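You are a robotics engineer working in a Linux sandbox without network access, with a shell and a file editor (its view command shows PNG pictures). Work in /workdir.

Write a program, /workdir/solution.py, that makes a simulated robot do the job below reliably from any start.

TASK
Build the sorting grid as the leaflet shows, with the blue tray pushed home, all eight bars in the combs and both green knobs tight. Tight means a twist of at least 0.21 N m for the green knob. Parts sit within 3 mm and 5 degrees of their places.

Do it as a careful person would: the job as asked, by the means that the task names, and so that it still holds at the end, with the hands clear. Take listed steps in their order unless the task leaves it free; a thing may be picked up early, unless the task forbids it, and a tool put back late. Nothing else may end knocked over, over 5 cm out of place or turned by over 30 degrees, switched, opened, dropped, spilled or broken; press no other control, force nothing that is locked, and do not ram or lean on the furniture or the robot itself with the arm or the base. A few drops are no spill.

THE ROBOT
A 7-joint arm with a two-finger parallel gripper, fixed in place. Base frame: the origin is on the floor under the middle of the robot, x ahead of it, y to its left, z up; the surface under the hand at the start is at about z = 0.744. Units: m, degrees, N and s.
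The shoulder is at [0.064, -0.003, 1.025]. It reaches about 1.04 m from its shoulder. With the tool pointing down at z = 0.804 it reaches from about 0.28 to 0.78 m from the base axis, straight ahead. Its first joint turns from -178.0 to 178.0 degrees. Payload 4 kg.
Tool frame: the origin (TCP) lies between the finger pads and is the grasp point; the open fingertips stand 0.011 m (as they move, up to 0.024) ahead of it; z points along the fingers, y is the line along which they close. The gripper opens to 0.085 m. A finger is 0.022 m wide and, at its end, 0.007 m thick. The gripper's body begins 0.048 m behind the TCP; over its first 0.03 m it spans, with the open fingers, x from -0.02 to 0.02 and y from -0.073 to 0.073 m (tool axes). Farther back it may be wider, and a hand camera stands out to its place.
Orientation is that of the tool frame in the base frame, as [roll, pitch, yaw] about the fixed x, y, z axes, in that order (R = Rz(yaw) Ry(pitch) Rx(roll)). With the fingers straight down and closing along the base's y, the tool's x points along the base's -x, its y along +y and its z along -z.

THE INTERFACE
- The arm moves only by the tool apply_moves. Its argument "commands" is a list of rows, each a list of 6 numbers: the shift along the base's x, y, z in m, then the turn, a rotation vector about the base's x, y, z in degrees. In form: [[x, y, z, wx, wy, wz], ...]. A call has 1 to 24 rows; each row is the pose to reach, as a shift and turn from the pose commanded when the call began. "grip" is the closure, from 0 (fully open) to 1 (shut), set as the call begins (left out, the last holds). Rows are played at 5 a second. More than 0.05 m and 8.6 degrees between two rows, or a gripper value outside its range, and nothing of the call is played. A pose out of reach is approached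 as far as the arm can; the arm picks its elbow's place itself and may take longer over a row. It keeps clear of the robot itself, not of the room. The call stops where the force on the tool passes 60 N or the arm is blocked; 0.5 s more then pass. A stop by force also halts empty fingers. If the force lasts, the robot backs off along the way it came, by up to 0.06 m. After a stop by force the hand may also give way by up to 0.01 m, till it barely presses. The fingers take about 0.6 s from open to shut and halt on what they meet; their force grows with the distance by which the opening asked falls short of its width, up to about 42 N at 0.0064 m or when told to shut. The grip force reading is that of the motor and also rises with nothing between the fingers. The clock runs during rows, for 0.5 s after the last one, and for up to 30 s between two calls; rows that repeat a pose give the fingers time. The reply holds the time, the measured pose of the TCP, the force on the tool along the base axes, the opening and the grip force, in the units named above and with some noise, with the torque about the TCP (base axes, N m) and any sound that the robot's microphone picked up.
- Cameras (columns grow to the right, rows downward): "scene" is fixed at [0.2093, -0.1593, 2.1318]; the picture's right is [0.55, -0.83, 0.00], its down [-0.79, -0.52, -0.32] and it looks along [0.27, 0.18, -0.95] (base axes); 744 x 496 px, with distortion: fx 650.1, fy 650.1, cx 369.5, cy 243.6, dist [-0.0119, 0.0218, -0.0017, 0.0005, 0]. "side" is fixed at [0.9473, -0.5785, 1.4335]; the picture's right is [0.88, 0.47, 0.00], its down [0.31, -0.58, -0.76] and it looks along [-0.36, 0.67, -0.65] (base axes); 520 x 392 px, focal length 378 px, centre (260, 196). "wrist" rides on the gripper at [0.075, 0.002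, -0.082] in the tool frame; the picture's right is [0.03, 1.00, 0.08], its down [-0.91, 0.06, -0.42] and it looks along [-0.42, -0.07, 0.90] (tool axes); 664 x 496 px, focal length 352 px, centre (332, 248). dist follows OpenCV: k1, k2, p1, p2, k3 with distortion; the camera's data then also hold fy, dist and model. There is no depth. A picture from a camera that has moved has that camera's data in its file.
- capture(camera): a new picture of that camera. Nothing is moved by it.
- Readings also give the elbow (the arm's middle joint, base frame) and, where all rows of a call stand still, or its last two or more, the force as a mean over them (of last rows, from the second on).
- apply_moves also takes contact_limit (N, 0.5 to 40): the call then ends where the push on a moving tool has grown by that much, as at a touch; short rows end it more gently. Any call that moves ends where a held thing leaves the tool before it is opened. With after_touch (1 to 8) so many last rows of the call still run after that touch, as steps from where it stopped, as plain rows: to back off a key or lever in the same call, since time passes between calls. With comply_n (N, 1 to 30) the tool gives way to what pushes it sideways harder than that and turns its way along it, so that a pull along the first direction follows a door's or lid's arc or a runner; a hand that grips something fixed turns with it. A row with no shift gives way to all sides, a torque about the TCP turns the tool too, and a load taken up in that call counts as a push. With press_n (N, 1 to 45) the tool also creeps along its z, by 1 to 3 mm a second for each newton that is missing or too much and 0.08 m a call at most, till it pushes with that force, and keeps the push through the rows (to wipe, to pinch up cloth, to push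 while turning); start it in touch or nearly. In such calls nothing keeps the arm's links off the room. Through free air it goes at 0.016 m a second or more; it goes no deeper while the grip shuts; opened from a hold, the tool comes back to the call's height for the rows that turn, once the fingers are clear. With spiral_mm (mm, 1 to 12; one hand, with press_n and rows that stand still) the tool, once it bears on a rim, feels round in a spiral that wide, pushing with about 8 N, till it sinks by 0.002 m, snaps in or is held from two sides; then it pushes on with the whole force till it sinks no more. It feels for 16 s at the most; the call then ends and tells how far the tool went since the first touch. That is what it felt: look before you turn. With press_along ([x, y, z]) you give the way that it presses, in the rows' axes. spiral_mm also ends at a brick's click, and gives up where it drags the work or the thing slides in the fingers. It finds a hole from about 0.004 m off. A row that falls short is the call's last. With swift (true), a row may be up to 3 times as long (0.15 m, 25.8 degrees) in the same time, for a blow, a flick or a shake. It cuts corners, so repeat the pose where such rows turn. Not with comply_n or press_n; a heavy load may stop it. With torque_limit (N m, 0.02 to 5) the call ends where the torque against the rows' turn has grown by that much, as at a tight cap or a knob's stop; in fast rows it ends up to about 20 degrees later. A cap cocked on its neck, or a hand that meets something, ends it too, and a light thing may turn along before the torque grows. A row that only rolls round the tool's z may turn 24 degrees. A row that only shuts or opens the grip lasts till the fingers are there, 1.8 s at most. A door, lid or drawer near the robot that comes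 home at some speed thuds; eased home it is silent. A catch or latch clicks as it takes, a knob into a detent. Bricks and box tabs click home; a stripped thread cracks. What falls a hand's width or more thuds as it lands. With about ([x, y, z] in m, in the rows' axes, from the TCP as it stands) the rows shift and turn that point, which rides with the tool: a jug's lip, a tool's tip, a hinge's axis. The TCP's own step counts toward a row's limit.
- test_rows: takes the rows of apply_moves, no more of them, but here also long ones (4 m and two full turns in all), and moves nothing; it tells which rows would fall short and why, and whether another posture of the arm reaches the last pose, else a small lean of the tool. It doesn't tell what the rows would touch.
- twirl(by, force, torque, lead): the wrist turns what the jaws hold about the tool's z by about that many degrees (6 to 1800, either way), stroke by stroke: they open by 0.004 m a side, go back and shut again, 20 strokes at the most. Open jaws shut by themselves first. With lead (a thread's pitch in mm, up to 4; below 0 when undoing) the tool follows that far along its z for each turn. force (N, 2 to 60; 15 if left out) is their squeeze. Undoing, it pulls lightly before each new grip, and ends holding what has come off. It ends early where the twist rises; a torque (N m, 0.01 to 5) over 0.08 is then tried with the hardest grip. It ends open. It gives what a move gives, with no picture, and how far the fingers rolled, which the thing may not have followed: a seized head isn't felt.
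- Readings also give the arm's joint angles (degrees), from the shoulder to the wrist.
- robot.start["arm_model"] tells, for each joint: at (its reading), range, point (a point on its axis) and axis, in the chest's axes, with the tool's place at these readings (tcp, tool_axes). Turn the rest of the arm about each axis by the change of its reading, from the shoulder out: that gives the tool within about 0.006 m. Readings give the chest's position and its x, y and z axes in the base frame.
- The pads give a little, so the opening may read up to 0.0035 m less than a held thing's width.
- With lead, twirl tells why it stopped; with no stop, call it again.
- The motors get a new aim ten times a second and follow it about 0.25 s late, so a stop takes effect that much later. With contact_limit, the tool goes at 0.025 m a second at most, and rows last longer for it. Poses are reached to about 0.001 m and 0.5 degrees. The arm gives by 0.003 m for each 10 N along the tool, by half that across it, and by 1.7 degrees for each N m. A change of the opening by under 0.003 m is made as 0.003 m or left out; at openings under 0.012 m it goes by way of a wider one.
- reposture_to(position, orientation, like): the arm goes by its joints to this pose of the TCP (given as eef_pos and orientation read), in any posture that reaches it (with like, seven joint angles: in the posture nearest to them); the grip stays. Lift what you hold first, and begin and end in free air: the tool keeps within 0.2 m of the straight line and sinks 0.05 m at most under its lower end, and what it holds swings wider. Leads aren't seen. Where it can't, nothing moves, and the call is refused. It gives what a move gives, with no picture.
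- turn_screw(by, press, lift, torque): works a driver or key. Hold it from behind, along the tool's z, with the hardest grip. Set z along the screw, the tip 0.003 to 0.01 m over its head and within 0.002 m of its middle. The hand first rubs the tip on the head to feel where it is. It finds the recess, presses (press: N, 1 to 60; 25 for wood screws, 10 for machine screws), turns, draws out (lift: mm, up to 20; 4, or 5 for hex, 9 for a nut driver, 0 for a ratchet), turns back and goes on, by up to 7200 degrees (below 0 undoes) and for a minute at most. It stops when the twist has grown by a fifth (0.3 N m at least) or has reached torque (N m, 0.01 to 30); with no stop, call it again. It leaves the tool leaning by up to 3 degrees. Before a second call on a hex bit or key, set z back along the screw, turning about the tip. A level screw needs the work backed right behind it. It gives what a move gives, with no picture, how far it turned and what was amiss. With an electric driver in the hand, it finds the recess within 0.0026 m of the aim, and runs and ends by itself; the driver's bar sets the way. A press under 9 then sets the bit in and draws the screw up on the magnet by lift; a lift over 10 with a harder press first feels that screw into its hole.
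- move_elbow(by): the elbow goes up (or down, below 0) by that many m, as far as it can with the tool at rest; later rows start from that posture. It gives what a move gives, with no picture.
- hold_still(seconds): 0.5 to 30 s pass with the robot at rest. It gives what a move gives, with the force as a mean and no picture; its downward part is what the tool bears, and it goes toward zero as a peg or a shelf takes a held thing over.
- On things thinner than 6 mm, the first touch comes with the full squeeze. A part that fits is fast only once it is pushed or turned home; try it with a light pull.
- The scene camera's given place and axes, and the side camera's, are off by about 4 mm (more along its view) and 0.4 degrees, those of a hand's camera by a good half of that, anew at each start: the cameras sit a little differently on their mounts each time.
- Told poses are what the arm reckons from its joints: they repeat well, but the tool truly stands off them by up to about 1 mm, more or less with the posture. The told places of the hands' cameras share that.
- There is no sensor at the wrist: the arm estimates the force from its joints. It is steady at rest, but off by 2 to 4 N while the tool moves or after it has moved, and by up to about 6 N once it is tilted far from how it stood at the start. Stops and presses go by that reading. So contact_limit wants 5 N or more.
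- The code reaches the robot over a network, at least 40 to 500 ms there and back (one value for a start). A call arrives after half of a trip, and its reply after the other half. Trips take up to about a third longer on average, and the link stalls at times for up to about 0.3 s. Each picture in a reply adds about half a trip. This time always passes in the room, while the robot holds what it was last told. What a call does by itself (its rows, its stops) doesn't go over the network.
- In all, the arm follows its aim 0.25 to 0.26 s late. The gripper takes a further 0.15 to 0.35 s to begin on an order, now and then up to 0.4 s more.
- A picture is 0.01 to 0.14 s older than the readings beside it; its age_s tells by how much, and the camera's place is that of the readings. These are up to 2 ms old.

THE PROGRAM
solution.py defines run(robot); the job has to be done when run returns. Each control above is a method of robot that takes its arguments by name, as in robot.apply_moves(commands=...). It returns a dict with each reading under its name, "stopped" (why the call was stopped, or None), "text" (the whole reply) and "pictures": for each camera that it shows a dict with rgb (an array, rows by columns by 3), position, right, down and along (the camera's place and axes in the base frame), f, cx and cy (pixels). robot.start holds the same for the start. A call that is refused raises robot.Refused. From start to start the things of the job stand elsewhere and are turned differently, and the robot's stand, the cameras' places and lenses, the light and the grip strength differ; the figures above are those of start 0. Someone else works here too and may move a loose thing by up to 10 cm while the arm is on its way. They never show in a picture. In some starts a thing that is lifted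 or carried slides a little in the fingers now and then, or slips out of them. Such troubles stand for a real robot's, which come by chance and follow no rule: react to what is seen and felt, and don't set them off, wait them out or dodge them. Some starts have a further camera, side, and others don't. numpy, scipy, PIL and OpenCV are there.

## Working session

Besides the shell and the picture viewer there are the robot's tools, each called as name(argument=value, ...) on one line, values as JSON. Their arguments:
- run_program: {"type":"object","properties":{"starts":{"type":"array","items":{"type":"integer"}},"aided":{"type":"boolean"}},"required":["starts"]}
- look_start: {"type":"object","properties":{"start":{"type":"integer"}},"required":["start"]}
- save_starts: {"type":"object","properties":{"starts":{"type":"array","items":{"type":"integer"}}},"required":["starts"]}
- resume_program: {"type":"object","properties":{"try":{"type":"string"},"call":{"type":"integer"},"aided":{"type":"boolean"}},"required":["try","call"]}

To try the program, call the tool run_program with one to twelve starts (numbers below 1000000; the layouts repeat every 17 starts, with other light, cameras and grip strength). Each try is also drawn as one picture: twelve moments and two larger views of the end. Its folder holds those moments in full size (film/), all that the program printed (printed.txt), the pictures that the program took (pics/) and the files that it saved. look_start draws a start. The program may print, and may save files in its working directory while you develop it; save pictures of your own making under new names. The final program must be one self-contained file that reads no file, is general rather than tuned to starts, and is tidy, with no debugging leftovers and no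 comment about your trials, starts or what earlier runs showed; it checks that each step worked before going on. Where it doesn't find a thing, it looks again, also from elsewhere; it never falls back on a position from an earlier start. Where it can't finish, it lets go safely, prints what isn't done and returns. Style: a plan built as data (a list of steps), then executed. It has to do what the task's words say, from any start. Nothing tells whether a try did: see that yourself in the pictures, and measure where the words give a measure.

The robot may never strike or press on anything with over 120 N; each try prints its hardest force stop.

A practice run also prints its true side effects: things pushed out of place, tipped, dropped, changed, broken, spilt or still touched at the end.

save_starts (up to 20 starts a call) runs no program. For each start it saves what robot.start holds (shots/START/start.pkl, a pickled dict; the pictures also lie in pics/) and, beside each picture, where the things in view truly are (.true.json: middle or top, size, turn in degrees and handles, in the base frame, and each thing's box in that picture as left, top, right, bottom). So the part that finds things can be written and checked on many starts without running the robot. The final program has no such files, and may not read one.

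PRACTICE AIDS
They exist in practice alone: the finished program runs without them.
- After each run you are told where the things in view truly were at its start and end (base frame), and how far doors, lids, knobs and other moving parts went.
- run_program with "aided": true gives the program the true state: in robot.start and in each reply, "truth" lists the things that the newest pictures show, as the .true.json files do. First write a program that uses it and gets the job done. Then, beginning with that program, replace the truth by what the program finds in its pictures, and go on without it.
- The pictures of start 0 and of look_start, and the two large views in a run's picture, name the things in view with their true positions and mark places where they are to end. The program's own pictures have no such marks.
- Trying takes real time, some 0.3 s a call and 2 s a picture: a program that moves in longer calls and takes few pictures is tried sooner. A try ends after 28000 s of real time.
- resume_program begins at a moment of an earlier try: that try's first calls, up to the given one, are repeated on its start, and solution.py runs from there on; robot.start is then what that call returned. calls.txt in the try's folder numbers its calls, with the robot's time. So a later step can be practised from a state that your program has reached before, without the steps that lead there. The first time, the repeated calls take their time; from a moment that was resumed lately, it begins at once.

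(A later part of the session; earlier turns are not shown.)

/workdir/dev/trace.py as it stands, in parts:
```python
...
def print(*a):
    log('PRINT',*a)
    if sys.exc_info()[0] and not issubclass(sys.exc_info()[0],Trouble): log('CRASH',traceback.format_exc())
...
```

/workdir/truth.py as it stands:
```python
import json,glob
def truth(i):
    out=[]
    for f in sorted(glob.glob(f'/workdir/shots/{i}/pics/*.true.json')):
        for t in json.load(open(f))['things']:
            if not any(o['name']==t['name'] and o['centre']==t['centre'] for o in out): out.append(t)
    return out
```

run_program(starts=[154,155,156,157,158,159,160,161,162,163,164,165], aided=false)

```text
start 154: the program ran to its end; ended at 1430 s after 565 calls; force stops 0; side effects: none; picture: runs/029_start154/film.png
truly, at the start (base frame, m): brown grid frame middle [0.539, 0.348, 0.79], turned -40.0 degrees; blue catch tray middle [0.424, 0.19, 0.765], turned 56.0 degrees; black comb middle [0.237, 0.287, 0.764], turned -116.0 degrees; yellow clamp strip middle [0.26, 0.383, 0.768], turned 42.0 degrees; grid bar middle [0.308, 0.586, 0.752], turned 61.0 degrees; grid bar middle [0.407, 0.475, 0.769], turned 128.0 degrees; grid bar middle [0.488, 0.562, 0.752], turned -37.0 degrees; grid bar middle [0.414, 0.553, 0.769], turned 141.0 degrees; black comb middle [0.703, -0.072, 0.763], turned 57.0 degrees; yellow clamp strip middle [0.649, 0.094, 0.768], turned 44.0 degrees; grid bar middle [0.819, 0.135, 0.752], turned 42.0 degrees; grid bar middle [0.625, 0.168, 0.756], turned 176.0 degrees; grid bar middle [0.74, 0.245, 0.769], turned 140.0 degrees; grid bar middle [0.769, 0.279, 0.769], turned 140.0 degrees; green knob middle [0.135, 0.396, 0.765], turned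 -123.0 degrees; green knob middle [0.584, 0.075, 0.765], turned -25.0 degrees
truly, at the end (base frame, m): brown grid frame middle [0.538, 0.348, 0.79], turned -40.0 degrees; blue catch tray middle [0.528, 0.333, 0.774], turned -40.0 degrees; black comb middle [0.603, 0.294, 0.807], turned -40.0 degrees; yellow clamp strip middle [0.603, 0.294, 0.822], turned -40.0 degrees; grid bar middle [0.496, 0.3, 0.81], turned -40.0 degrees; grid bar middle [0.579, 0.399, 0.81], turned 140.0 degrees; grid bar middle [0.568, 0.383, 0.81], turned -40.0 degrees; grid bar middle [0.544, 0.355, 0.81], turned -40.0 degrees; black comb middle [0.474, 0.403, 0.807], turned 140.0 degrees; yellow clamp strip middle [0.474, 0.403, 0.822], turned 140.0 degrees; grid bar middle [0.51, 0.313, 0.81], turned -40.0 degrees; grid bar middle [0.521, 0.327, 0.81], turned 140.0 degrees; grid bar middle [0.558, 0.369, 0.81], turned 140.0 degrees; grid bar middle [0.533, 0.341, 0.81], turned 140.0 degrees; green knob middle [0.468, 0.408, 0.839], turned 61.0 degrees; green knob middle [0.609, 0.288, 0.839], turned -113.0 degrees
Trouble: the bar slipped out of the fingers
Trouble: the bar slipped out of the fingers
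The sorting grid is built.

start 155: the program ran to its end; ended at 1225 s after 528 calls; force stops 0; side effects: none; picture: runs/029_start155/film.png
truly, at the start (base frame, m): brown grid frame middle [0.49, -0.116, 0.776], turned -86.0 degrees; blue catch tray middle [0.305, -0.13, 0.753], turned -2.0 degrees; black comb middle [0.293, 0.072, 0.752], turned 179.0 degrees; yellow clamp strip middle [0.374, 0.072, 0.755], turned -16.0 degrees; grid bar middle [0.252, 0.148, 0.741], turned 89.0 degrees; grid bar middle [0.464, -0.418, 0.757], turned 104.0 degrees; grid bar middle [0.505, -0.408, 0.757], turned 104.0 degrees; grid bar middle [0.546, -0.398, 0.757], turned 104.0 degrees; black comb middle [0.233, -0.398, 0.752], turned 9.0 degrees; yellow clamp strip middle [0.341, -0.381, 0.755], turned -150.0 degrees; grid bar middle [0.458, 0.144, 0.757], turned 69.0 degrees; grid bar middle [0.498, 0.129, 0.757], turned 69.0 degrees; grid bar middle [0.525, -0.296, 0.741], turned 1.0 degrees; grid bar middle [0.526, -0.254, 0.741], turned -9.0 degrees; green knob middle [0.437, 0.228, 0.745], turned -65.0 degrees; green knob middle [0.211, -0.564, 0.745], turned 86.0 degrees
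truly, at the end (base frame, m): brown grid frame middle [0.49, -0.116, 0.776], turned -86.0 degrees; blue catch tray middle [0.473, -0.116, 0.761], turned -86.0 degrees; black comb middle [0.496, -0.195, 0.792], turned -86.0 degrees; yellow clamp strip middle [0.496, -0.195, 0.806], turned -86.0 degrees; grid bar middle [0.43, -0.121, 0.795], turned -85.0 degrees; grid bar middle [0.448, -0.119, 0.795], turned 95.0 degrees; grid bar middle [0.482, -0.116, 0.795], turned 95.0 degrees; grid bar middle [0.465, -0.118, 0.795], turned 95.0 degrees; black comb middle [0.484, -0.037, 0.792], turned 94.0 degrees; yellow clamp strip middle [0.484, -0.037, 0.806], turned 94.0 degrees; grid bar middle [0.499, -0.115, 0.795], turned -85.0 degrees; grid bar middle [0.515, -0.114, 0.795], turned -86.0 degrees; grid bar middle [0.532, -0.114, 0.795], turned -86.0 degrees; grid bar middle [0.55, -0.112, 0.795], turned -85.0 degrees; green knob middle [0.496, -0.202, 0.822], turned -71.0 degrees; green knob middle [0.483, -0.03, 0.822], turned 157.0 degrees
The sorting grid is built.

start 156: the program ran to its end; ended at 1258 s after 512 calls; force stops 0; side effects: none; picture: runs/029_start156/film.png
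truly, at the start (base frame, m): brown grid frame middle [0.568, 0.313, 0.787], turned -44.0 degrees; blue catch tray middle [0.425, 0.153, 0.765], turned -123.0 degrees; black comb middle [0.195, 0.298, 0.756], turned -140.0 degrees; yellow clamp strip middle [0.287, 0.371, 0.768], turned 61.0 degrees; grid bar middle [0.689, 0.117, 0.769], turned 139.0 degrees; grid bar middle [0.716, 0.148, 0.769], turned 139.0 degrees; grid bar middle [0.743, 0.179, 0.769], turned 139.0 degrees; grid bar middle [0.367, 0.43, 0.753], turned 132.0 degrees; black comb middle [0.631, -0.126, 0.762], turned 4.0 degrees; yellow clamp strip middle [0.619, 0.069, 0.768], turned 32.0 degrees; grid bar middle [0.386, 0.515, 0.769], turned 127.0 degrees; grid bar middle [0.419, 0.539, 0.769], turned 127.0 degrees; grid bar middle [0.552, -0.003, 0.761], turned 154.0 degrees; grid bar middle [0.688, 0.06, 0.753], turned 138.0 degrees; green knob middle [0.226, 0.459, 0.765], turned -118.0 degrees; green knob middle [0.531, -0.07, 0.757], turned -47.0 degrees
truly, at the end (base frame, m): brown grid frame middle [0.569, 0.313, 0.787], turned -44.0 degrees; blue catch tray middle [0.557, 0.301, 0.772], turned -44.0 degrees; black comb middle [0.624, 0.26, 0.803], turned -44.0 degrees; yellow clamp strip middle [0.514, 0.366, 0.816], turned 136.0 degrees; grid bar middle [0.586, 0.331, 0.805], turned 136.0 degrees; grid bar middle [0.598, 0.343, 0.805], turned 136.0 degrees; grid bar middle [0.609, 0.355, 0.805], turned 136.0 degrees; grid bar middle [0.574, 0.32, 0.806], turned -44.0 degrees; black comb middle [0.514, 0.366, 0.803], turned 136.0 degrees; yellow clamp strip middle [0.624, 0.26, 0.816], turned -44.0 degrees; grid bar middle [0.551, 0.296, 0.806], turned -44.0 degrees; grid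 bar middle [0.564, 0.307, 0.805], turned -44.0 degrees; grid bar middle [0.529, 0.272, 0.805], turned 136.0 degrees; grid bar middle [0.54, 0.284, 0.805], turned 136.0 degrees; green knob middle [0.629, 0.255, 0.831], turned -48.0 degrees; green knob middle [0.508, 0.371, 0.831], turned 101.0 degrees
The sorting grid is built.

start 157: the program ran to its end; ended at 1358 s after 565 calls; force stops 0; side effects: none; picture: runs/029_start157/film.png
truly, at the start (base frame, m): brown grid frame middle [0.611, 0.267, 0.784], turned 139.0 degrees; blue catch tray middle [0.477, 0.11, 0.76], turned 39.0 degrees; black comb middle [0.268, 0.254, 0.758], turned -134.0 degrees; yellow clamp strip middle [0.328, 0.31, 0.762], turned -131.0 degrees; grid bar middle [0.305, 0.44, 0.747], turned 118.0 degrees; grid bar middle [0.438, 0.265, 0.747], turned -133.0 degrees; grid bar middle [0.458, 0.433, 0.764], turned -17.0 degrees; grid bar middle [0.486, 0.554, 0.747], turned 132.0 degrees; black comb middle [0.572, -0.054, 0.758], turned -134.0 degrees; yellow clamp strip middle [0.659, 0.014, 0.762], turned 13.0 degrees; grid bar middle [0.906, 0.131, 0.747], turned -51.0 degrees; grid bar middle [0.81, -0.087, 0.749], turned -55.0 degrees; grid bar middle [0.79, 0.121, 0.764], turned 118.0 degrees; grid bar middle [0.752, 0.057, 0.763], turned 123.0 degrees; green knob middle [0.231, 0.354, 0.76], turned -136.0 degrees; green knob middle [0.675, -0.139, 0.76], turned 81.0 degrees
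truly, at the end (base frame, m): brown grid frame middle [0.611, 0.267, 0.784], turned 139.0 degrees; blue catch tray middle [0.623, 0.281, 0.768], turned 139.0 degrees; black comb middle [0.673, 0.213, 0.801], turned -41.0 degrees; yellow clamp strip middle [0.674, 0.213, 0.816], turned -41.0 degrees; grid bar middle [0.582, 0.233, 0.804], turned -41.0 degrees; grid bar middle [0.653, 0.315, 0.804], turned 139.0 degrees; grid bar middle [0.641, 0.302, 0.804], turned -41.0 degrees; grid bar middle [0.606, 0.261, 0.804], turned -41.0 degrees; black comb middle [0.549, 0.322, 0.801], turned 139.0 degrees; yellow clamp strip middle [0.549, 0.322, 0.816], turned 139.0 degrees; grid bar middle [0.594, 0.247, 0.804], turned -41.0 degrees; grid bar middle [0.57, 0.22, 0.804], turned -41.0 degrees; grid bar middle [0.629, 0.287, 0.804], turned 139.0 degrees; grid bar middle [0.617, 0.275, 0.804], turned 139.0 degrees; green knob middle [0.543, 0.327, 0.832], turned 6.0 degrees; green knob middle [0.679, 0.207, 0.832], turned -51.0 degrees
Trouble: reposture_to was refused: it found no way there; nothing moved
The sorting grid is built.

start 158: the program ran to its end; ended at 1126 s after 523 calls; force stops 0; side effects: none; picture: runs/029_start158/film.png
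truly, at the start (base frame, m): brown grid frame middle [0.52, -0.097, 0.79], turned -96.0 degrees; blue catch tray middle [0.337, -0.117, 0.765], turned 3.0 degrees; black comb middle [0.271, 0.183, 0.763], turned -174.0 degrees; yellow clamp strip middle [0.367, 0.151, 0.766], turned 9.0 degrees; grid bar middle [0.474, -0.314, 0.769], turned 95.0 degrees; grid bar middle [0.517, -0.31, 0.769], turned -85.0 degrees; grid bar middle [0.531, 0.252, 0.752], turned 11.0 degrees; grid bar middle [0.633, 0.165, 0.757], turned -169.0 degrees; black comb middle [0.294, -0.307, 0.763], turned -165.0 degrees; yellow clamp strip middle [0.379, -0.342, 0.766], turned 22.0 degrees; grid bar middle [0.547, -0.446, 0.752], turned 13.0 degrees; grid bar middle [0.503, 0.145, 0.769], turned 91.0 degrees; grid bar middle [0.371, -0.46, 0.759], turned 150.0 degrees; grid bar middle [0.656, -0.263, 0.752], turned 89.0 degrees; green knob middle [0.338, 0.023, 0.757], turned -177.0 degrees; green knob middle [0.301, -0.543, 0.757], turned 81.0 degrees
truly, at the end (base frame, m): brown grid frame middle [0.52, -0.097, 0.79], turned -96.0 degrees; blue catch tray middle [0.501, -0.097, 0.773], turned -96.0 degrees; black comb middle [0.528, -0.013, 0.806], turned 84.0 degrees; yellow clamp strip middle [0.527, -0.014, 0.821], turned 84.0 degrees; grid bar middle [0.547, -0.098, 0.809], turned 84.0 degrees; grid bar middle [0.565, -0.1, 0.809], turned -96.0 degrees; grid bar middle [0.475, -0.092, 0.809], turned -96.0 degrees; grid bar middle [0.511, -0.096, 0.809], turned 84.0 degrees; black comb middle [0.511, -0.18, 0.806], turned -96.0 degrees; yellow clamp strip middle [0.512, -0.181, 0.821], turned -96.0 degrees; grid bar middle [0.492, -0.093, 0.809], turned -96.0 degrees;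 grid bar middle [0.529, -0.096, 0.809], turned -96.0 degrees; grid bar middle [0.456, -0.09, 0.809], turned 84.0 degrees; grid bar middle [0.583, -0.103, 0.809], turned 84.0 degrees; green knob middle [0.51, -0.189, 0.838], turned 133.0 degrees; green knob middle [0.529, -0.006, 0.838], turned 121.0 degrees
The sorting grid is built.

start 159: the program ran to its end; ended at 1370 s after 580 calls; force stops 0; side effects: none; picture: runs/029_start159/film.png
truly, at the start (base frame, m): brown grid frame middle [0.491, -0.26, 0.785], turned -179.0 degrees; blue catch tray middle [0.298, -0.284, 0.763], turned 1.0 degrees; black comb middle [0.273, -0.091, 0.763], turned 152.0 degrees; yellow clamp strip middle [0.365, -0.098, 0.767], turned 129.0 degrees; grid bar middle [0.449, -0.084, 0.767], turned 87.0 degrees; grid bar middle [0.439, 0.024, 0.757], turned -12.0 degrees; grid bar middle [0.529, -0.089, 0.767], turned 87.0 degrees; grid bar middle [0.607, -0.087, 0.751], turned -90.0 degrees; black comb middle [0.244, -0.482, 0.763], turned 169.0 degrees; yellow clamp strip middle [0.354, -0.493, 0.767], turned 168.0 degrees; grid bar middle [0.453, -0.663, 0.751], turned 92.0 degrees; grid bar middle [0.323, -0.711, 0.754], turned -27.0 degrees; grid bar middle [0.462, -0.532, 0.757], turned 151.0 degrees; grid bar middle [0.602, -0.569, 0.755], turned -4.0 degrees; green knob middle [0.265, -0.005, 0.764], turned -103.0 degrees; green knob middle [0.467, -0.421, 0.756], turned -130.0 degrees
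truly, at the end (base frame, m): brown grid frame middle [0.491, -0.26, 0.785], turned -179.0 degrees; blue catch tray middle [0.492, -0.244, 0.77], turned -179.0 degrees; black comb middle [0.416, -0.261, 0.8], turned -179.0 degrees; yellow clamp strip middle [0.416, -0.261, 0.814], turned -179.0 degrees; grid bar middle [0.493, -0.301, 0.803], turned -179.0 degrees; grid bar middle [0.491, -0.252, 0.803], turned 1.0 degrees; grid bar middle [0.493, -0.318, 0.803], turned -179.0 degrees; grid bar middle [0.493, -0.284, 0.803], turned 1.0 degrees; black comb middle [0.567, -0.259, 0.8], turned 1.0 degrees; yellow clamp strip middle [0.567, -0.259, 0.814], turned 1.0 degrees; grid bar middle [0.49, -0.236, 0.803], turned -179.0 degrees; grid bar middle [0.489, -0.219, 0.803], turned 1.0 degrees; grid bar middle [0.492, -0.268, 0.803], turned -179.0 degrees; grid bar middle [0.49, -0.203, 0.803], turned 1.0 degrees; green knob middle [0.574, -0.259, 0.829], turned -147.0 degrees; green knob middle [0.408, -0.261, 0.829], turned -96.0 degrees
The sorting grid is built.

start 160: the program ran to its end; ended at 1600 s after 611 calls; force stops 0; side effects: none; picture: runs/029_start160/film.png
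truly, at the start (base frame, m): brown grid frame middle [0.586, 0.407, 0.781], turned -51.0 degrees; blue catch tray middle [0.413, 0.273, 0.759], turned 74.0 degrees; black comb middle [0.715, 0.197, 0.759], turned -125.0 degrees; yellow clamp strip middle [0.772, 0.254, 0.763], turned 76.0 degrees; grid bar middle [0.373, 0.484, 0.763], turned -56.0 degrees; grid bar middle [0.145, 0.558, 0.748], turned -115.0 degrees; grid bar middle [0.438, 0.528, 0.763], turned -56.0 degrees; grid bar middle [0.266, 0.566, 0.748], turned 43.0 degrees; black comb middle [0.653, -0.038, 0.755], turned 19.0 degrees; yellow clamp strip middle [0.6, 0.131, 0.763], turned 50.0 degrees; grid bar middle [0.215, 0.377, 0.763], turned 133.0 degrees; grid bar middle [0.22, 0.429, 0.762], turned -50.0 degrees; grid bar middle [0.626, 0.199, 0.748], turned -53.0 degrees; grid bar middle [0.301, 0.456, 0.763], turned 133.0 degrees; green knob middle [0.136, 0.456, 0.752], turned 128.0 degrees; green knob middle [0.691, 0.087, 0.76], turned 21.0 degrees
truly, at the end (base frame, m): brown grid frame middle [0.586, 0.407, 0.781], turned -51.0 degrees; blue catch tray middle [0.574, 0.397, 0.766], turned -51.0 degrees; black comb middle [0.632, 0.351, 0.795], turned -51.0 degrees; yellow clamp strip middle [0.632, 0.351, 0.808], turned -50.0 degrees; grid bar middle [0.604, 0.422, 0.798], turned 129.0 degrees; grid bar middle [0.545, 0.371, 0.798], turned 129.0 degrees; grid bar middle [0.617, 0.431, 0.798], turned 129.0 degrees; grid bar middle [0.58, 0.402, 0.798], turned -50.0 degrees; black comb middle [0.54, 0.463, 0.795], turned 130.0 degrees; yellow clamp strip middle [0.54, 0.463, 0.808], turned 129.0 degrees; grid bar middle [0.557, 0.381, 0.798], turned -51.0 degrees; grid bar middle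 [0.569, 0.392, 0.798], turned 129.0 degrees; grid bar middle [0.628, 0.442, 0.798], turned -51.0 degrees; grid bar middle [0.593, 0.411, 0.798], turned -51.0 degrees; green knob middle [0.535, 0.468, 0.822], turned 11.0 degrees; green knob middle [0.636, 0.345, 0.822], turned -27.0 degrees
Trouble: the bar slipped out of the fingers
Trouble: the bar slipped out of the fingers
The sorting grid is built.

start 161: the program ran to its end; ended at 1292 s after 513 calls; force stops 0; side effects: none; picture: runs/029_start161/film.png
truly, at the start (base frame, m): brown grid frame middle [0.261, 0.506, 0.772], turned 165.0 degrees; blue catch tray middle [0.265, 0.318, 0.75], turned 77.0 degrees; black comb middle [0.085, 0.274, 0.749], turned -69.0 degrees; yellow clamp strip middle [0.056, 0.371, 0.754], turned 133.0 degrees; grid bar middle [0.049, 0.453, 0.753], turned -9.0 degrees; grid bar middle [0.03, 0.495, 0.753], turned 171.0 degrees; grid bar middle [0.068, 0.547, 0.753], turned -11.0 degrees; grid bar middle [-0.035, 0.613, 0.738], turned -175.0 degrees; black comb middle [0.564, 0.246, 0.749], turned -85.0 degrees; yellow clamp strip middle [0.503, 0.337, 0.754], turned -76.0 degrees; grid bar middle [0.406, 0.496, 0.738], turned -95.0 degrees; grid bar middle [0.686, 0.263, 0.738], turned -108.0 degrees; grid bar middle [0.625, 0.537, 0.738], turned -111.0 degrees; grid bar middle [0.655, 0.375, 0.738], turned 179.0 degrees; green knob middle [-0.068, 0.334, 0.751], turned -103.0 degrees; green knob middle [0.476, 0.269, 0.751], turned 98.0 degrees
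truly, at the end (base frame, m): brown grid frame middle [0.261, 0.506, 0.772], turned 165.0 degrees; blue catch tray middle [0.266, 0.522, 0.757], turned 165.0 degrees; black comb middle [0.19, 0.525, 0.787], turned 165.0 degrees; yellow clamp strip middle [0.19, 0.525, 0.8], turned 165.0 degrees; grid bar middle [0.267, 0.529, 0.789], turned 166.0 degrees; grid bar middle [0.263, 0.514, 0.789], turned -15.0 degrees; grid bar middle [0.272, 0.545, 0.789], turned 165.0 degrees; grid bar middle [0.26, 0.499, 0.789], turned -15.0 degrees; black comb middle [0.333, 0.487, 0.787], turned -15.0 degrees; yellow clamp strip middle [0.333, 0.488, 0.8], turned -15.0 degrees; grid bar middle [0.276, 0.561, 0.789], turned 165.0 degrees; grid bar middle [0.248, 0.451, 0.789], turned 165.0 degrees; grid bar middle [0.255, 0.483, 0.789], turned 165.0 degrees; grid bar middle [0.252, 0.467, 0.789], turned 165.0 degrees; green knob middle [0.34, 0.486, 0.815], turned -38.0 degrees; green knob middle [0.183, 0.527, 0.815], turned -51.0 degrees
The sorting grid is built.

start 162: the program ran to its end; ended at 1388 s after 552 calls; force stops 0; side effects: none; picture: runs/029_start162/film.png
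truly, at the start (base frame, m): brown grid frame middle [0.596, 0.319, 0.772], turned -29.0 degrees; blue catch tray middle [0.486, 0.176, 0.749], turned -138.0 degrees; black comb middle [0.633, -0.017, 0.746], turned 67.0 degrees; yellow clamp strip middle [0.7, 0.056, 0.751], turned 41.0 degrees; grid bar middle [0.394, 0.384, 0.737], turned -40.0 degrees; grid bar middle [0.41, 0.473, 0.753], turned -38.0 degrees; grid bar middle [0.562, 0.508, 0.737], turned -36.0 degrees; grid bar middle [0.445, 0.611, 0.737], turned -155.0 degrees; black comb middle [0.227, 0.33, 0.747], turned 54.0 degrees; yellow clamp strip middle [0.279, 0.369, 0.751], turned -133.0 degrees; grid bar middle [0.755, 0.154, 0.753], turned 136.0 degrees; grid bar middle [0.934, 0.265, 0.737], turned -90.0 degrees; grid bar middle [0.881, 0.135, 0.737], turned 22.0 degrees; grid bar middle [0.788, 0.343, 0.737], turned -41.0 degrees; green knob middle [0.287, 0.514, 0.741], turned -78.0 degrees; green knob middle [0.315, 0.26, 0.749], turned 92.0 degrees
truly, at the end (base frame, m): brown grid frame middle [0.596, 0.319, 0.772], turned -29.0 degrees; blue catch tray middle [0.588, 0.304, 0.757], turned -29.0 degrees; black comb middle [0.665, 0.281, 0.788], turned -29.0 degrees; yellow clamp strip middle [0.665, 0.28, 0.802], turned -29.0 degrees; grid bar middle [0.609, 0.341, 0.79], turned -29.0 degrees; grid bar middle [0.592, 0.312, 0.79], turned 151.0 degrees; grid bar middle [0.626, 0.372, 0.79], turned -29.0 degrees; grid bar middle [0.585, 0.297, 0.79], turned -29.0 degrees; black comb middle [0.528, 0.357, 0.788], turned 151.0 degrees; yellow clamp strip middle [0.528, 0.357, 0.802], turned 151.0 degrees; grid bar middle [0.6, 0.327, 0.79], turned 151.0 degrees; grid bar middle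 [0.567, 0.267, 0.79], turned 151.0 degrees; grid bar middle [0.576, 0.282, 0.79], turned -29.0 degrees; grid bar middle [0.617, 0.356, 0.79], turned -29.0 degrees; green knob middle [0.521, 0.36, 0.817], turned 161.0 degrees; green knob middle [0.671, 0.277, 0.817], turned -29.0 degrees
The sorting grid is built.

start 163: the program ran to its end; ended at 1176 s after 516 calls; force stops 0; side effects: none; picture: runs/029_start163/film.png
truly, at the start (base frame, m): brown grid frame middle [0.61, 0.172, 0.787], turned -50.0 degrees; blue catch tray middle [0.495, 0.056, 0.763], turned -142.0 degrees; black comb middle [0.326, 0.151, 0.762], turned 28.0 degrees; yellow clamp strip middle [0.348, 0.26, 0.765], turned 54.0 degrees; grid bar middle [0.438, 0.33, 0.767], turned 133.0 degrees; grid bar middle [0.47, 0.36, 0.767], turned 133.0 degrees; grid bar middle [0.502, 0.39, 0.767], turned 133.0 degrees; grid bar middle [0.47, 0.222, 0.751], turned 37.0 degrees; black comb middle [0.593, -0.135, 0.762], turned -148.0 degrees; yellow clamp strip middle [0.648, -0.072, 0.765], turned 43.0 degrees; grid bar middle [0.721, -0.025, 0.767], turned 122.0 degrees; grid bar middle [0.758, -0.002, 0.767], turned -58.0 degrees; grid bar middle [0.839, -0.121, 0.751], turned -97.0 degrees; grid bar middle [0.705, 0.102, 0.751], turned 40.0 degrees; green knob middle [0.508, 0.509, 0.755], turned -24.0 degrees; green knob middle [0.699, -0.282, 0.755], turned 48.0 degrees
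truly, at the end (base frame, m): brown grid frame middle [0.61, 0.171, 0.787], turned -50.0 degrees; blue catch tray middle [0.598, 0.159, 0.772], turned -50.0 degrees; black comb middle [0.662, 0.109, 0.804], turned -50.0 degrees; yellow clamp strip middle [0.558, 0.234, 0.818], turned 130.0 degrees; grid bar middle [0.617, 0.177, 0.807], turned 130.0 degrees; grid bar middle [0.604, 0.165, 0.807], turned 130.0 degrees; grid bar middle [0.59, 0.155, 0.807], turned 130.0 degrees; grid bar middle [0.658, 0.211, 0.807], turned -50.0 degrees; black comb middle [0.558, 0.234, 0.804], turned 129.0 degrees; yellow clamp strip middle [0.663, 0.109, 0.818], turned -50.0 degrees; grid bar middle [0.645, 0.2, 0.807], turned 130.0 degrees; grid bar middle [0.632, 0.188, 0.807], turned -50.0 degrees; grid bar middle [0.577, 0.142, 0.807], turned -50.0 degrees; grid bar middle [0.563, 0.132, 0.807], turned 130.0 degrees; green knob middle [0.668, 0.103, 0.835], turned -114.0 degrees; green knob middle [0.553, 0.24, 0.835], turned 41.0 degrees
The sorting grid is built.

start 164: the program ran to its end; ended at 1256 s after 564 calls; force stops 0; side effects: none; picture: runs/029_start164/film.png
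truly, at the start (base frame, m): brown grid frame middle [0.232, 0.577, 0.774], turned 0.0 degrees; blue catch tray middle [0.211, 0.369, 0.751], turned 88.0 degrees; black comb middle [-0.047, 0.317, 0.75], turned -85.0 degrees; yellow clamp strip middle [0.012, 0.418, 0.754], turned 92.0 degrees; grid bar middle [-0.01, 0.495, 0.755], turned -169.0 degrees; grid bar middle [-0.018, 0.535, 0.755], turned -169.0 degrees; grid bar middle [0.096, 0.556, 0.74], turned -89.0 degrees; grid bar middle [-0.121, 0.665, 0.74], turned 46.0 degrees; black comb middle [0.415, 0.337, 0.75], turned -74.0 degrees; yellow clamp strip middle [0.414, 0.396, 0.754], turned 97.0 degrees; grid bar middle [0.472, 0.672, 0.744], turned -115.0 degrees; grid bar middle [0.604, 0.366, 0.74], turned -108.0 degrees; grid bar middle [0.426, 0.463, 0.74], turned -9.0 degrees; grid bar middle [0.576, 0.551, 0.74], turned 87.0 degrees; green knob middle [-0.147, 0.349, 0.744], turned 168.0 degrees; green knob middle [0.278, 0.465, 0.744], turned 176.0 degrees
truly, at the end (base frame, m): brown grid frame middle [0.232, 0.577, 0.774], turned 0.0 degrees; blue catch tray middle [0.231, 0.561, 0.759], turned 0.0 degrees; black comb middle [0.155, 0.577, 0.79], turned -180.0 degrees; yellow clamp strip middle [0.155, 0.577, 0.803], turned -180.0 degrees; grid bar middle [0.232, 0.586, 0.792], turned 0.0 degrees; grid bar middle [0.232, 0.603, 0.792], turned 0.0 degrees; grid bar middle [0.232, 0.636, 0.792], turned -180.0 degrees; grid bar middle [0.232, 0.537, 0.792], turned 0.0 degrees; black comb middle [0.308, 0.578, 0.79], turned 0.0 degrees; yellow clamp strip middle [0.309, 0.578, 0.803], turned 0.0 degrees; grid bar middle [0.233, 0.569, 0.792], turned -180.0 degrees; grid bar middle [0.233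, 0.519, 0.792], turned -180.0 degrees; grid bar middle [0.231, 0.619, 0.792], turned 0.0 degrees; grid bar middle [0.233, 0.553, 0.792], turned 0.0 degrees; green knob middle [0.148, 0.577, 0.818], turned -88.0 degrees; green knob middle [0.316, 0.578, 0.818], turned 102.0 degrees
Skipping a picture: reposture_to was refused: it found no way there; nothing moved
The sorting grid is built.

start 165: the program ran to its end; ended at 1390 s after 552 calls; force stops 0; side effects: none; picture: runs/029_start165/film.png
truly, at the start (base frame, m): brown grid frame middle [0.64, 0.256, 0.779], turned 44.0 degrees; blue catch tray middle [0.48, 0.145, 0.756], turned 45.0 degrees; black comb middle [0.282, 0.3, 0.755], turned 31.0 degrees; yellow clamp strip middle [0.359, 0.327, 0.758], turned 48.0 degrees; grid bar middle [0.515, 0.381, 0.754], turned -36.0 degrees; grid bar middle [0.324, 0.504, 0.744], turned 105.0 degrees; grid bar middle [0.477, 0.472, 0.76], turned 132.0 degrees; grid bar middle [0.508, 0.501, 0.76], turned 131.0 degrees; black comb middle [0.553, -0.03, 0.755], turned 36.0 degrees; yellow clamp strip middle [0.649, 0.003, 0.758], turned 46.0 degrees; grid bar middle [0.828, 0.013, 0.747], turned 149.0 degrees; grid bar middle [0.726, -0.062, 0.751], turned -120.0 degrees; grid bar middle [0.704, 0.072, 0.744], turned -47.0 degrees; grid bar middle [0.911, 0.163, 0.744], turned -127.0 degrees; green knob middle [0.362, 0.211, 0.748], turned 60.0 degrees; green knob middle [0.714, -0.166, 0.748], turned -50.0 degrees
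truly, at the end (base frame, m): brown grid frame middle [0.607, 0.224, 0.779], turned 44.0 degrees; blue catch tray middle [0.618, 0.21, 0.764], turned 44.0 degrees; black comb middle [0.55, 0.169, 0.795], turned -137.0 degrees; yellow clamp strip middle [0.55, 0.169, 0.809], turned -137.0 degrees; grid bar middle [0.638, 0.194, 0.798], turned 44.0 degrees; grid bar middle [0.567, 0.268, 0.798], turned 44.0 degrees; grid bar middle [0.624, 0.204, 0.798], turned 44.0 degrees; grid bar middle [0.614, 0.218, 0.798], turned 44.0 degrees; black comb middle [0.665, 0.278, 0.795], turned 44.0 degrees; yellow clamp strip middle [0.665, 0.278, 0.809], turned 44.0 degrees; grid bar middle [0.602, 0.23, 0.798], turned -136.0 degrees; grid bar middle [0.589, 0.242, 0.798], turned -136.0 degrees; grid bar middle [0.649, 0.18, 0.798], turned 44.0 degrees; grid bar middle [0.579, 0.255, 0.798], turned -136.0 degrees; green knob middle [0.67, 0.284, 0.825], turned 170.0 degrees; green knob middle [0.544, 0.164, 0.825], turned -88.0 degrees
The sorting grid is built.
```

```bash
cd /workdir && cat > dev/ends.py <<'E'
import numpy as np
# frame x y z yaw | tray | combs | strips | knobs | bars  (mm), from the true end positions
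D={
150:"517 -81 785 -85|499 -85|524 -164 510 1|524 -163 510 1|509 9 525 -172|455 -86 544 -77 526 -79 508 -81 580 -75 562 -76 472 -83 490 -81|769 801 816 833 804",
151:"566 389 782 143|577 404|632 339 499 439|499 439 632 339|493 444 639 335|593 426 527 339 604 440 550 368 571 397 582 411 539 354 560 382|766 799 814 830 802",
152:"514 -199 775 84|530 -202|507 -274 522 -124|507 -275 522 -124|506 -282 522 -117|523 -200 457 -193 539 -203 556 -204 474 -195 572 -207 507 -198 490 -197|760 790 804 818 793",
153:"624 186 783 -52|611 176|670 128 578 245|578 245 670 128|674 122 574 251|656 211 593 160 643 202 630 193 669 221 580 152 604 172 617 183|769 798 812 826 801",
154:"538 348 790 -40|528 333|603 294 474 403|603 294 474 403|468 408 609 288|496 300 579 399 568 383 544 355 510 313 521 327 558 369 533 341|774 807 822 839 810",
155:"490 -116 776 -86|473 -116|496 -195 484 -37|496 -195 484 -37|496 -202 483 -30|430 -121 448 -119 482 -116 465 -118 499 -115 515 -114 532 -114 550 -112|761 792 806 822 795",
156:"569 313 787 -44|557 301|624 260 514 366|514 366 624 260|629 255 508 371|586 331 598 343 609 355 574 320 551 296 564 307 529 272 540 284|772 803 816 831 805",
157:"611 267 784 139|623 281|673 213 549 322|674 213 549 322|543 327 679 207|582 233 653 315 641 302 606 261 594 247 570 220 629 287 617 275|768 801 816 832 804",
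158:"520 -97 790 -96|501 -97|528 -13 511 -180|527 -14 512 -181|510 -189 529 -6|547 -98 565 -100 475 -92 511 -96 492 -93 529 -96 456 -90 583 -103|773 806 821 838 809",
159:"491 -260 785 -179|492 -244|416 -261 567 -259|416 -261 567 -259|574 -259 408 -261|493 -301 491 -252 493 -318 493 -284 490 -236 489 -219 492 -268 490 -203|770 800 814 829 803",
160:"586 407 781 -51|574 397|632 351 540 463|632 351 540 463|535 468 636 345|604 422 545 371 617 431 580 402 557 381 569 392 628 442 593 411|766 795 808 822 798",
161:"261 506 772 165|266 522|190 525 333 487|190 525 333 488|340 486 183 527|267 529 263 514 272 545 260 499 276 561 248 451 255 483 252 467|757 787 800 815 789",
162:"596 319 772 -29|588 304|665 281 528 357|665 280 528 357|521 360 671 277|609 341 592 312 626 372 585 297 600 327 567 267 576 282 617 356|757 788 802 817 790",
163:"610 171 787 -50|598 159|662 109 558 234|558 234 663 109|668 103 553 240|617 177 604 165 590 155 658 211 645 200 632 188 577 142 563 132|772 804 818 835 807",
164:"232 577 774 0|231 561|155 577 308 578|155 577 309 578|148 577 316 578|232 586 232 603 232 636 232 537 233 569 233 519 231 619 233 553|759 790 803 818 792",
165:"607 224 779 44|618 210|550 169 665 278|550 169 665 278|670 284 544 164|638 194 567 268 624 204 614 218 602 230 589 242 649 180 579 255|764 795 809 825 798"}
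np.set_printoptions(precision=1,suppress=True)
for k,s in D.items():
    g=[np.array(p.split(),float) for p in s.split('|')]; f=g[0]; a=np.radians(f[3]); R=np.array([[np.cos(a),-np.sin(a)],[np.sin(a),np.cos(a)]])
    t,c,st,kn,b=[(p.reshape(-1,2)-f[:2])@R for p in g[1:6]]
    b=b[np.argsort(b[:,1])]; pitch=np.polyfit(np.arange(8),b[:,1],1)[0]; sz=np.abs(kn[:,0]).mean()/86
    e=lambda p,x:np.hypot(np.abs(p[:,0])-x*sz,p[:,1]).max()
    print(k,'size %.3f'%sz,'tray',t[0]/[1,sz],'comb %.1f strip %.1f knob %.1f'%(e(c,78.6),e(st,78.6),e(kn,86)),'bars %.1f'%np.hypot(b[:,0],b[:,1]-(np.arange(8)-3.5)*17*sz).max(),'z',(g[6]-f[2])/sz)
E
python dev/ends.py
```

```text
150 size 1.056 tray [  2.4 -17.3] comb 0.8 strip 0.8 knob 0.5 bars 2.4 z [-15.1  15.1  29.3  45.4  18. ]
151 size 1.059 tray [  0.2 -17.6] comb 0.5 strip 0.5 knob 0.9 bars 1.1 z [-15.1  16.   30.2  45.3  18.9]
152 size 0.964 tray [ -1.3 -16.8] comb 1.0 strip 1.1 knob 0.9 bars 2.2 z [-15.6  15.6  30.1  44.6  18.7]
153 size 0.949 tray [ -0.1 -17.3] comb 0.8 strip 0.8 knob 0.7 bars 2.1 z [-14.8  15.8  30.6  45.3  19. ]
154 size 1.076 tray [  2.  -16.6] comb 1.0 strip 1.0 knob 1.0 bars 2.4 z [-14.9  15.8  29.7  45.5  18.6]
155 size 1.003 tray [ -1.2 -16.9] comb 0.6 strip 0.6 knob 1.0 bars 1.1 z [-15.   16.   29.9  45.9  18.9]
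156 size 0.975 tray [ -0.3 -17.4] comb 0.2 strip 0.2 knob 0.7 bars 1.3 z [-15.4  16.4  29.8  45.1  18.5]
157 size 1.054 tray [  0.1 -17.5] comb 0.8 strip 0.8 knob 0.7 bars 1.3 z [-15.2  16.1  30.3  45.5  19. ]
158 size 1.070 tray [  2.  -17.7] comb 0.9 strip 1.9 knob 0.8 bars 2.0 z [-15.9  15.   29.   44.9  17.8]
159 size 0.965 tray [ -1.3 -16.6] comb 0.9 strip 0.9 knob 0.4 bars 1.7 z [-15.5  15.5  30.   45.6  18.6]
160 size 0.925 tray [  0.2 -16.9] comb 0.6 strip 0.6 knob 1.2 bars 2.2 z [-16.2  15.1  29.2  44.3  18.4]
161 size 0.943 tray [ -0.7 -17.8] comb 0.7 strip 1.2 knob 1.2 bars 1.7 z [-15.9  15.9  29.7  45.6  18. ]
162 size 0.997 tray [  0.3 -17.1] comb 0.5 strip 1.1 knob 0.6 bars 1.7 z [-15.   16.1  30.1  45.1  18.1]
163 size 1.040 tray [  1.5 -16.3] comb 0.8 strip 0.8 knob 0.7 bars 1.7 z [-14.4  16.3  29.8  46.2  19.2]
164 size 0.977 tray [ -1.  -16.4] comb 1.3 strip 1.0 knob 1.0 bars 1.5 z [-15.4  16.4  29.7  45.   18.4]
165 size 1.012 tray [ -1.8 -17.5] comb 1.5 strip 1.5 knob 0.6 bars 1.9 z [-14.8  15.8  29.7  45.5  18.8]
```

run_program(starts=[166,182], aided=false)

```text
start 166: the program ran to its end; ended at 1357 s after 601 calls; force stops 0; side effects: none; picture: runs/030_start166/film.png
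truly, at the start (base frame, m): brown grid frame middle [0.576, -0.137, 0.782], turned 13.0 degrees; blue catch tray middle [0.351, -0.094, 0.757], turned 4.0 degrees; black comb middle [0.324, 0.117, 0.756], turned 5.0 degrees; yellow clamp strip middle [0.411, 0.122, 0.76], turned -176.0 degrees; grid bar middle [0.485, 0.222, 0.755], turned 109.0 degrees; grid bar middle [0.449, 0.087, 0.744], turned -82.0 degrees; grid bar middle [0.563, 0.192, 0.76], turned -81.0 degrees; grid bar middle [0.707, 0.186, 0.745], turned -124.0 degrees; black comb middle [0.357, -0.385, 0.756], turned -178.0 degrees; yellow clamp strip middle [0.452, -0.333, 0.76], turned 179.0 degrees; grid bar middle [0.491, -0.402, 0.745], turned -85.0 degrees; grid bar middle [0.647, -0.415, 0.745], turned 10.0 degrees; grid bar middle [0.631, -0.314, 0.762], turned 93.0 degrees; grid bar middle [0.534, -0.457, 0.748], turned -85.0 degrees; green knob middle [0.528, 0.02, 0.749], turned 36.0 degrees; green knob middle [0.381, -0.538, 0.749], turned 147.0 degrees
truly, at the end (base frame, m): brown grid frame middle [0.576, -0.137, 0.782], turned 13.0 degrees; blue catch tray middle [0.58, -0.155, 0.766], turned 13.0 degrees; black comb middle [0.494, -0.156, 0.799], turned -167.0 degrees; yellow clamp strip middle [0.494, -0.156, 0.814], turned -167.0 degrees; grid bar middle [0.567, -0.093, 0.802], turned 13.0 degrees; grid bar middle [0.585, -0.182, 0.802], turned -167.0 degrees; grid bar middle [0.575, -0.129, 0.802], turned -167.0 degrees; grid bar middle [0.571, -0.111, 0.802], turned -167.0 degrees; black comb middle [0.658, -0.119, 0.799], turned 13.0 degrees; yellow clamp strip middle [0.658, -0.119, 0.814], turned 13.0 degrees; grid bar middle [0.584, -0.164, 0.802], turned 13.0 degrees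; grid bar middle [0.578, -0.147, 0.802], turned 13.0 degrees; grid bar middle [0.59, -0.2, 0.802], turned -167.0 degrees; grid bar middle [0.562, -0.075, 0.802], turned 13.0 degrees; green knob middle [0.666, -0.117, 0.831], turned 28.0 degrees; green knob middle [0.486, -0.158, 0.831], turned -139.0 degrees
Trouble: the bar slipped out of the fingers
The sorting grid is built.

start 182: the program ran to its end; ended at 1575 s after 655 calls; force stops 0; side effects: none; picture: runs/030_start182/film.png
truly, at the start (base frame, m): brown grid frame middle [0.64, 0.256, 0.779], turned 44.0 degrees; blue catch tray middle [0.48, 0.145, 0.756], turned 45.0 degrees; black comb middle [0.282, 0.3, 0.755], turned 31.0 degrees; yellow clamp strip middle [0.359, 0.327, 0.758], turned 48.0 degrees; grid bar middle [0.515, 0.381, 0.754], turned -36.0 degrees; grid bar middle [0.324, 0.504, 0.744], turned 105.0 degrees; grid bar middle [0.477, 0.472, 0.76], turned 132.0 degrees; grid bar middle [0.508, 0.501, 0.76], turned 131.0 degrees; black comb middle [0.553, -0.03, 0.755], turned 36.0 degrees; yellow clamp strip middle [0.649, 0.003, 0.758], turned 46.0 degrees; grid bar middle [0.828, 0.013, 0.747], turned 149.0 degrees; grid bar middle [0.726, -0.062, 0.751], turned -120.0 degrees; grid bar middle [0.704, 0.072, 0.744], turned -47.0 degrees; grid bar middle [0.911, 0.163, 0.744], turned -127.0 degrees; green knob middle [0.362, 0.211, 0.748], turned 60.0 degrees; green knob middle [0.714, -0.166, 0.748], turned -50.0 degrees
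truly, at the end (base frame, m): brown grid frame middle [0.606, 0.22, 0.779], turned 44.0 degrees; blue catch tray middle [0.617, 0.207, 0.764], turned 44.0 degrees; black comb middle [0.549, 0.165, 0.795], turned -136.0 degrees; yellow clamp strip middle [0.55, 0.165, 0.809], turned -136.0 degrees; grid bar middle [0.637, 0.191, 0.798], turned 44.0 degrees; grid bar middle [0.564, 0.264, 0.798], turned 44.0 degrees; grid bar middle [0.623, 0.202, 0.798], turned 45.0 degrees; grid bar middle [0.613, 0.215, 0.798], turned 44.0 degrees; black comb middle [0.662, 0.276, 0.795], turned 44.0 degrees; yellow clamp strip middle [0.663, 0.275, 0.809], turned 45.0 degrees; grid bar middle [0.601, 0.227, 0.798], turned -136.0 degrees; grid bar middle [0.588, 0.239, 0.798], turned -136.0 degrees; grid bar middle [0.648, 0.178, 0.798], turned 44.0 degrees; grid bar middle [0.577, 0.252, 0.798], turned -136.0 degrees; green knob middle [0.668, 0.281, 0.825], turned 153.0 degrees; green knob middle [0.544, 0.16, 0.825], turned 85.0 degrees
Trouble: the comb slipped out of the fingers
Trouble: the hand can't get at the comb
The sorting grid is built.
```

```bash
cd /workdir && grep -A22 "def draw_frame" src/80_job.py; grep -A26 "def set_aside" src/70_hands.py; grep -A18 "def push(" src/70_hands.py
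```

```text
    def draw_frame(self):
        """Pulls the frame nearer by the inside of its near wall, if it stands too far off to work on."""
        frame = self.bench.frame
        if not self.within_reach(frame, 0.008):
            walls = [frame.point(x, 0, 32) for x in signed(TRAY_WIDE - 2.5)[1:]]
            walls += [frame.point(0, y, 51) for y in signed(WALL_INSIDE)[1:]]
            wall = min(walls, key=lambda point: unit(level(point - frame.pose.p)) @ self.outwards(frame.pose.p))
            way = unit(level(wall - frame.pose.p))
            distance = next((d for d in np.arange(0.01, 0.08, 0.01)
                             if self.within_reach(frame.at(frame.pose + d * way), 0.022)), 0.08)
            self.clear(frame.at(frame.pose + (distance + 0.02) * way))
            gone = self.push(self.pushing_pose(wall, way), (distance + 0.018) * way, 38) - 0.01 * way
            tray = self.find("tray")[0]
            frame.pose, tray.pose = frame.pose + gone, tray.pose + gone
            self.review(tray, 0)
        return self.within_reach(frame, 0.008)

    def pushing_pose(self, point, way):
        """The shut fingers, straight down, with their tips 8 mm short of a point that they are to push this way."""
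        facing = way if way @ self.outwards(point) > 0 else -way
        return Pose(point - 0.019 * way + tip_ahead(0) * Z, axes(facing, -Z))

    def push_tray(self):
    def set_aside(self, *kept_free):
        """Puts the held part where it is easy to pick up. One that is still tilted then tips the rest of the way."""
        arm, thing = self.arm, self.held
        pose = self.planner.parking(thing, self.hold, arm.opening + 0.012, kept_free)
        if pose is None:
            raise Trouble(f"there is no free spot for the {thing.kind}")
        self.travel(pose @ self.hold.inverse() + 0.04 * Z)
        self.set_down(pose)
        if angle_between(pose.z, Z) > 15:
            self.bench.forget(thing)
            arm.straight(arm.aim + -0.04 * arm.aim.z, 0.01)
    def push(self, start, shift, limit):
        """Pushes with the shut fingers from a pose, up to this shift or force, and tells how far they got."""
        arm = self.arm
        arm.grip(SHUT)
        self.travel(start + 0.045 * Z)
        if arm.feel(start):
            arm.feel(start + shift, 1.5 * MM, limit)
        gone = level(arm.pose.p - start.p)
        arm.straight(arm.aim + -0.006 * unit(shift) * (norm(gone) > 0.004))
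        arm.straight(arm.aim + 0.06 * Z, 0.02)
        arm.grip(0.05)
        return gone

    def rise(self, height, step):
        self.arm.straight(self.arm.aim + height * Z, step)
        self.check_hold()

    def gauge(self, view):
        """Measures how the held thing sits between the pads."""
```

```bash
cd /workdir && sed -n 1,45p dev/lab.py; ls runs/027_start131 | head -20; grep -n -A8 "within reach" runs/027_start131/printed.txt | cut -c1-200 | head -14
```

```text
import sys,pickle,glob,time,copy; sys.path.insert(0,'/workdir')
from truth import truth
for _f in sorted(glob.glob('/workdir/src/*.py')): exec(compile(open(_f).read(),_f,'exec'))
np.set_printoptions(precision=2,suppress=True,linewidth=200)
_s=open('/workdir/dev/devtools.py').read(); exec(_s[_s.index('def as_things'):])
def records(run):
    f=open(f'/workdir/runs/{run}/shots.pk','rb'); out=[]
    while True:
        try: out.append(pickle.load(f))
        except Exception: return out
def decode(p): return {**p,'rgb':cv2.imdecode(p['rgb'],1)[:,:,::-1].copy()}
def toolpose(r): return Pose(r['eef_pos'],Rotation.from_euler('xyz',r['orientation'],degrees=True).as_matrix())
def views(run,only=None):
    M={'wrist':Mount(.0025,.25),'scene':Mount(.004,.4),'side':Mount(.004,.4)}; V={}
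    for n,cam,o,r in records(run):
        if cam=='start' or (only and n not in only): continue
        p=decode(o['pictures'][cam]); V[n]=View(p,M[cam],toolpose(r),r['grip_width']) if cam=='wrist' else View(p,M[cam]); V[n].cam=cam; V[n].truth=o.get('truth')
    return V,M
def img(v,gam=.7): return np.ascontiguousarray((255*(v.rgb[:,:,::-1]/255).clip(0,1)**gam).astype(np.uint8))
def draw(view,things,others=(),k=2,crop=None,gam=.7):
    im=cv2.resize(img(view,gam),None,fx=k,fy=k,interpolation=cv2.INTER_CUBIC)
    for t in things:
        tr=Trace(t,view,others,3)
        if not len(tr.edges): continue
        P=tr.points(); S=tr.edges[:,3:6]*t.size@t.pose.R.T*.5
        for a,b in zip(view.project(P-S),view.project(P+S)):
            cv2.line(im,tuple((((a+.5)*k-.5)*16).astype(int)),tuple((((b+.5)*k-.5)*16).astype(int)),(0,0,255),1,cv2.LINE_AA,4)
    if crop: x,y,w,h=[int(c*k) for c in crop]; im=im[y:y+h,x:x+w]
    return im
def tile(a,n):
    a=list(a); h=max(x.shape[0] for x in a); w=max(x.shape[1] for x in a); a=[np.pad(x,((0,h-x.shape[0]),(0,w-x.shape[1]),(0,0))) for x in a]
    a=a+[a[0]*0]*(-len(a)%n); return np.vstack([np.hstack(a[i:i+n]) for i in range(0,len(a),n)])
def label(im,t): return cv2.putText(im,str(t),(4,20),0,.6,(0,255,255),2)

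def survey(i):
    run='005_start%d'%(i or 17) if i<9 else '006_start%d'%i
    S=pickle.load(open(f'/workdir/runs/{run}/shots.pkl','rb')); s0=pickle.load(open(f'/workdir/shots/{i or 17}/start.pkl','rb')); M=Mount(.0025,.25)
    v0=View(s0['pictures']['wrist'],M,toolpose(s0),s0['grip_width']); ct=v0.told.inverse()@v0.tool
    return [View(o['pictures'][c],M,View(o['pictures'][c],M).told@ct,.009) for n,c,o in S if c=='wrist'],v0

def dataset(i):
    """i<17: old survey, else new"""
    if i<17:
        V,v0=survey(i); return V,v0,as_things(truth(i or 17))
    V,M=views(sorted(glob.glob('/workdir/runs/*_start%d'%i))[0].split('/')[-1]); V=list(V.values())[1:]
calls.txt
film
film.png
log.txt
pics
printed.txt
shots.pk
solution.py
states.pk
```

```bash
cd /workdir && grep -A16 "^def restore" dev/lab.py; grep -n -A4 "within reach" runs/027_start131/log.txt | cut -c1-160 | head; ls -d runs/*_start{114,97,80,63}
```

```text
def restore(run,n):
    "bench as at the last step begun before call n, and the views"
    S=[s for s in states(run) if s['n']<=n][-1]; _t=open('/workdir/dev/trace.py').read(); exec(_t[_t.index('def load_state'):_t.index('STATES=')],globals())
    job=Job.__new__(Job); job.bench=Bench(); job.mount=Mount(.0025,.25); load_state(job,S); job.held=None; job.failed=[]
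    class R: start=records(run)[0][2]
    job.arm=Arm(R); return job
def jviews(run,job,ns):
    V,M=views(run,ns)
    for v in V.values():
        v.mount=job.mount; v.update()
        if v.tool: v.tool=v.told@job.eye.inverse(); v.covers[0].pose=v.tool
    return [V[n] for n in ns if n in V]
def vtruth(v,s): t=v.truth; return as_things(t['things'] if isinstance(t,dict) else t,s)
def strip_view(v,t,L=.095,W=.018,k=3.5,gam=.7):
    "the picture resampled along a bar"
    x=np.arange(-L,L,MM/k); y=np.arange(-W,W,MM/k); P=t.pose.p+x[:,None]*t.pose.x; n=unit(np.cross(t.pose.x,t.pose.p-v.pose.p))
    im=v.sample(v.project(P[None]+y[:,None,None]*n)); im=np.ascontiguousarray((255*(im[:,:,::-1]/255).clip(0,1)**gam).astype(np.uint8))
106:===== have the frame within reach #89 t224/256
107-  # 90 apply (3, [0.0, 0.0, 0.0, 0.0, 0.0, 0.0]) {'grip': 0.965} t226/258 [662.9 239.1 951.2] F [ 0.5  1.7 -0.3] w4.1   
108-  # 91 apply (18, [-50.1, -8.4, -73.5, -0.2, -18.6, 89.4])  t231/261 [613.2 230.5 877.2] F [-0.1  1.2 -0.2] w4.1   
109-  # 92 apply (3, [0.0, 0.0, -38.0, -0.0, -0.0, -0.0])  t233/263 [612.7 230.9 839. ] F [ 0.1  2.  -0.3] w4.1   
110-  # 93 apply (9, [0.0, 0.0, -44.9, -0.0, -0.0, -0.0]) {'contact_limit': 6} t235/265 [613.2 230.6 794.3] F [-0.5  1.  -1. ] w4.1   
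runs/020_start63
runs/023_start97
runs/026_start114ls: cannot access 'runs/*_start80': No such file or directory
```

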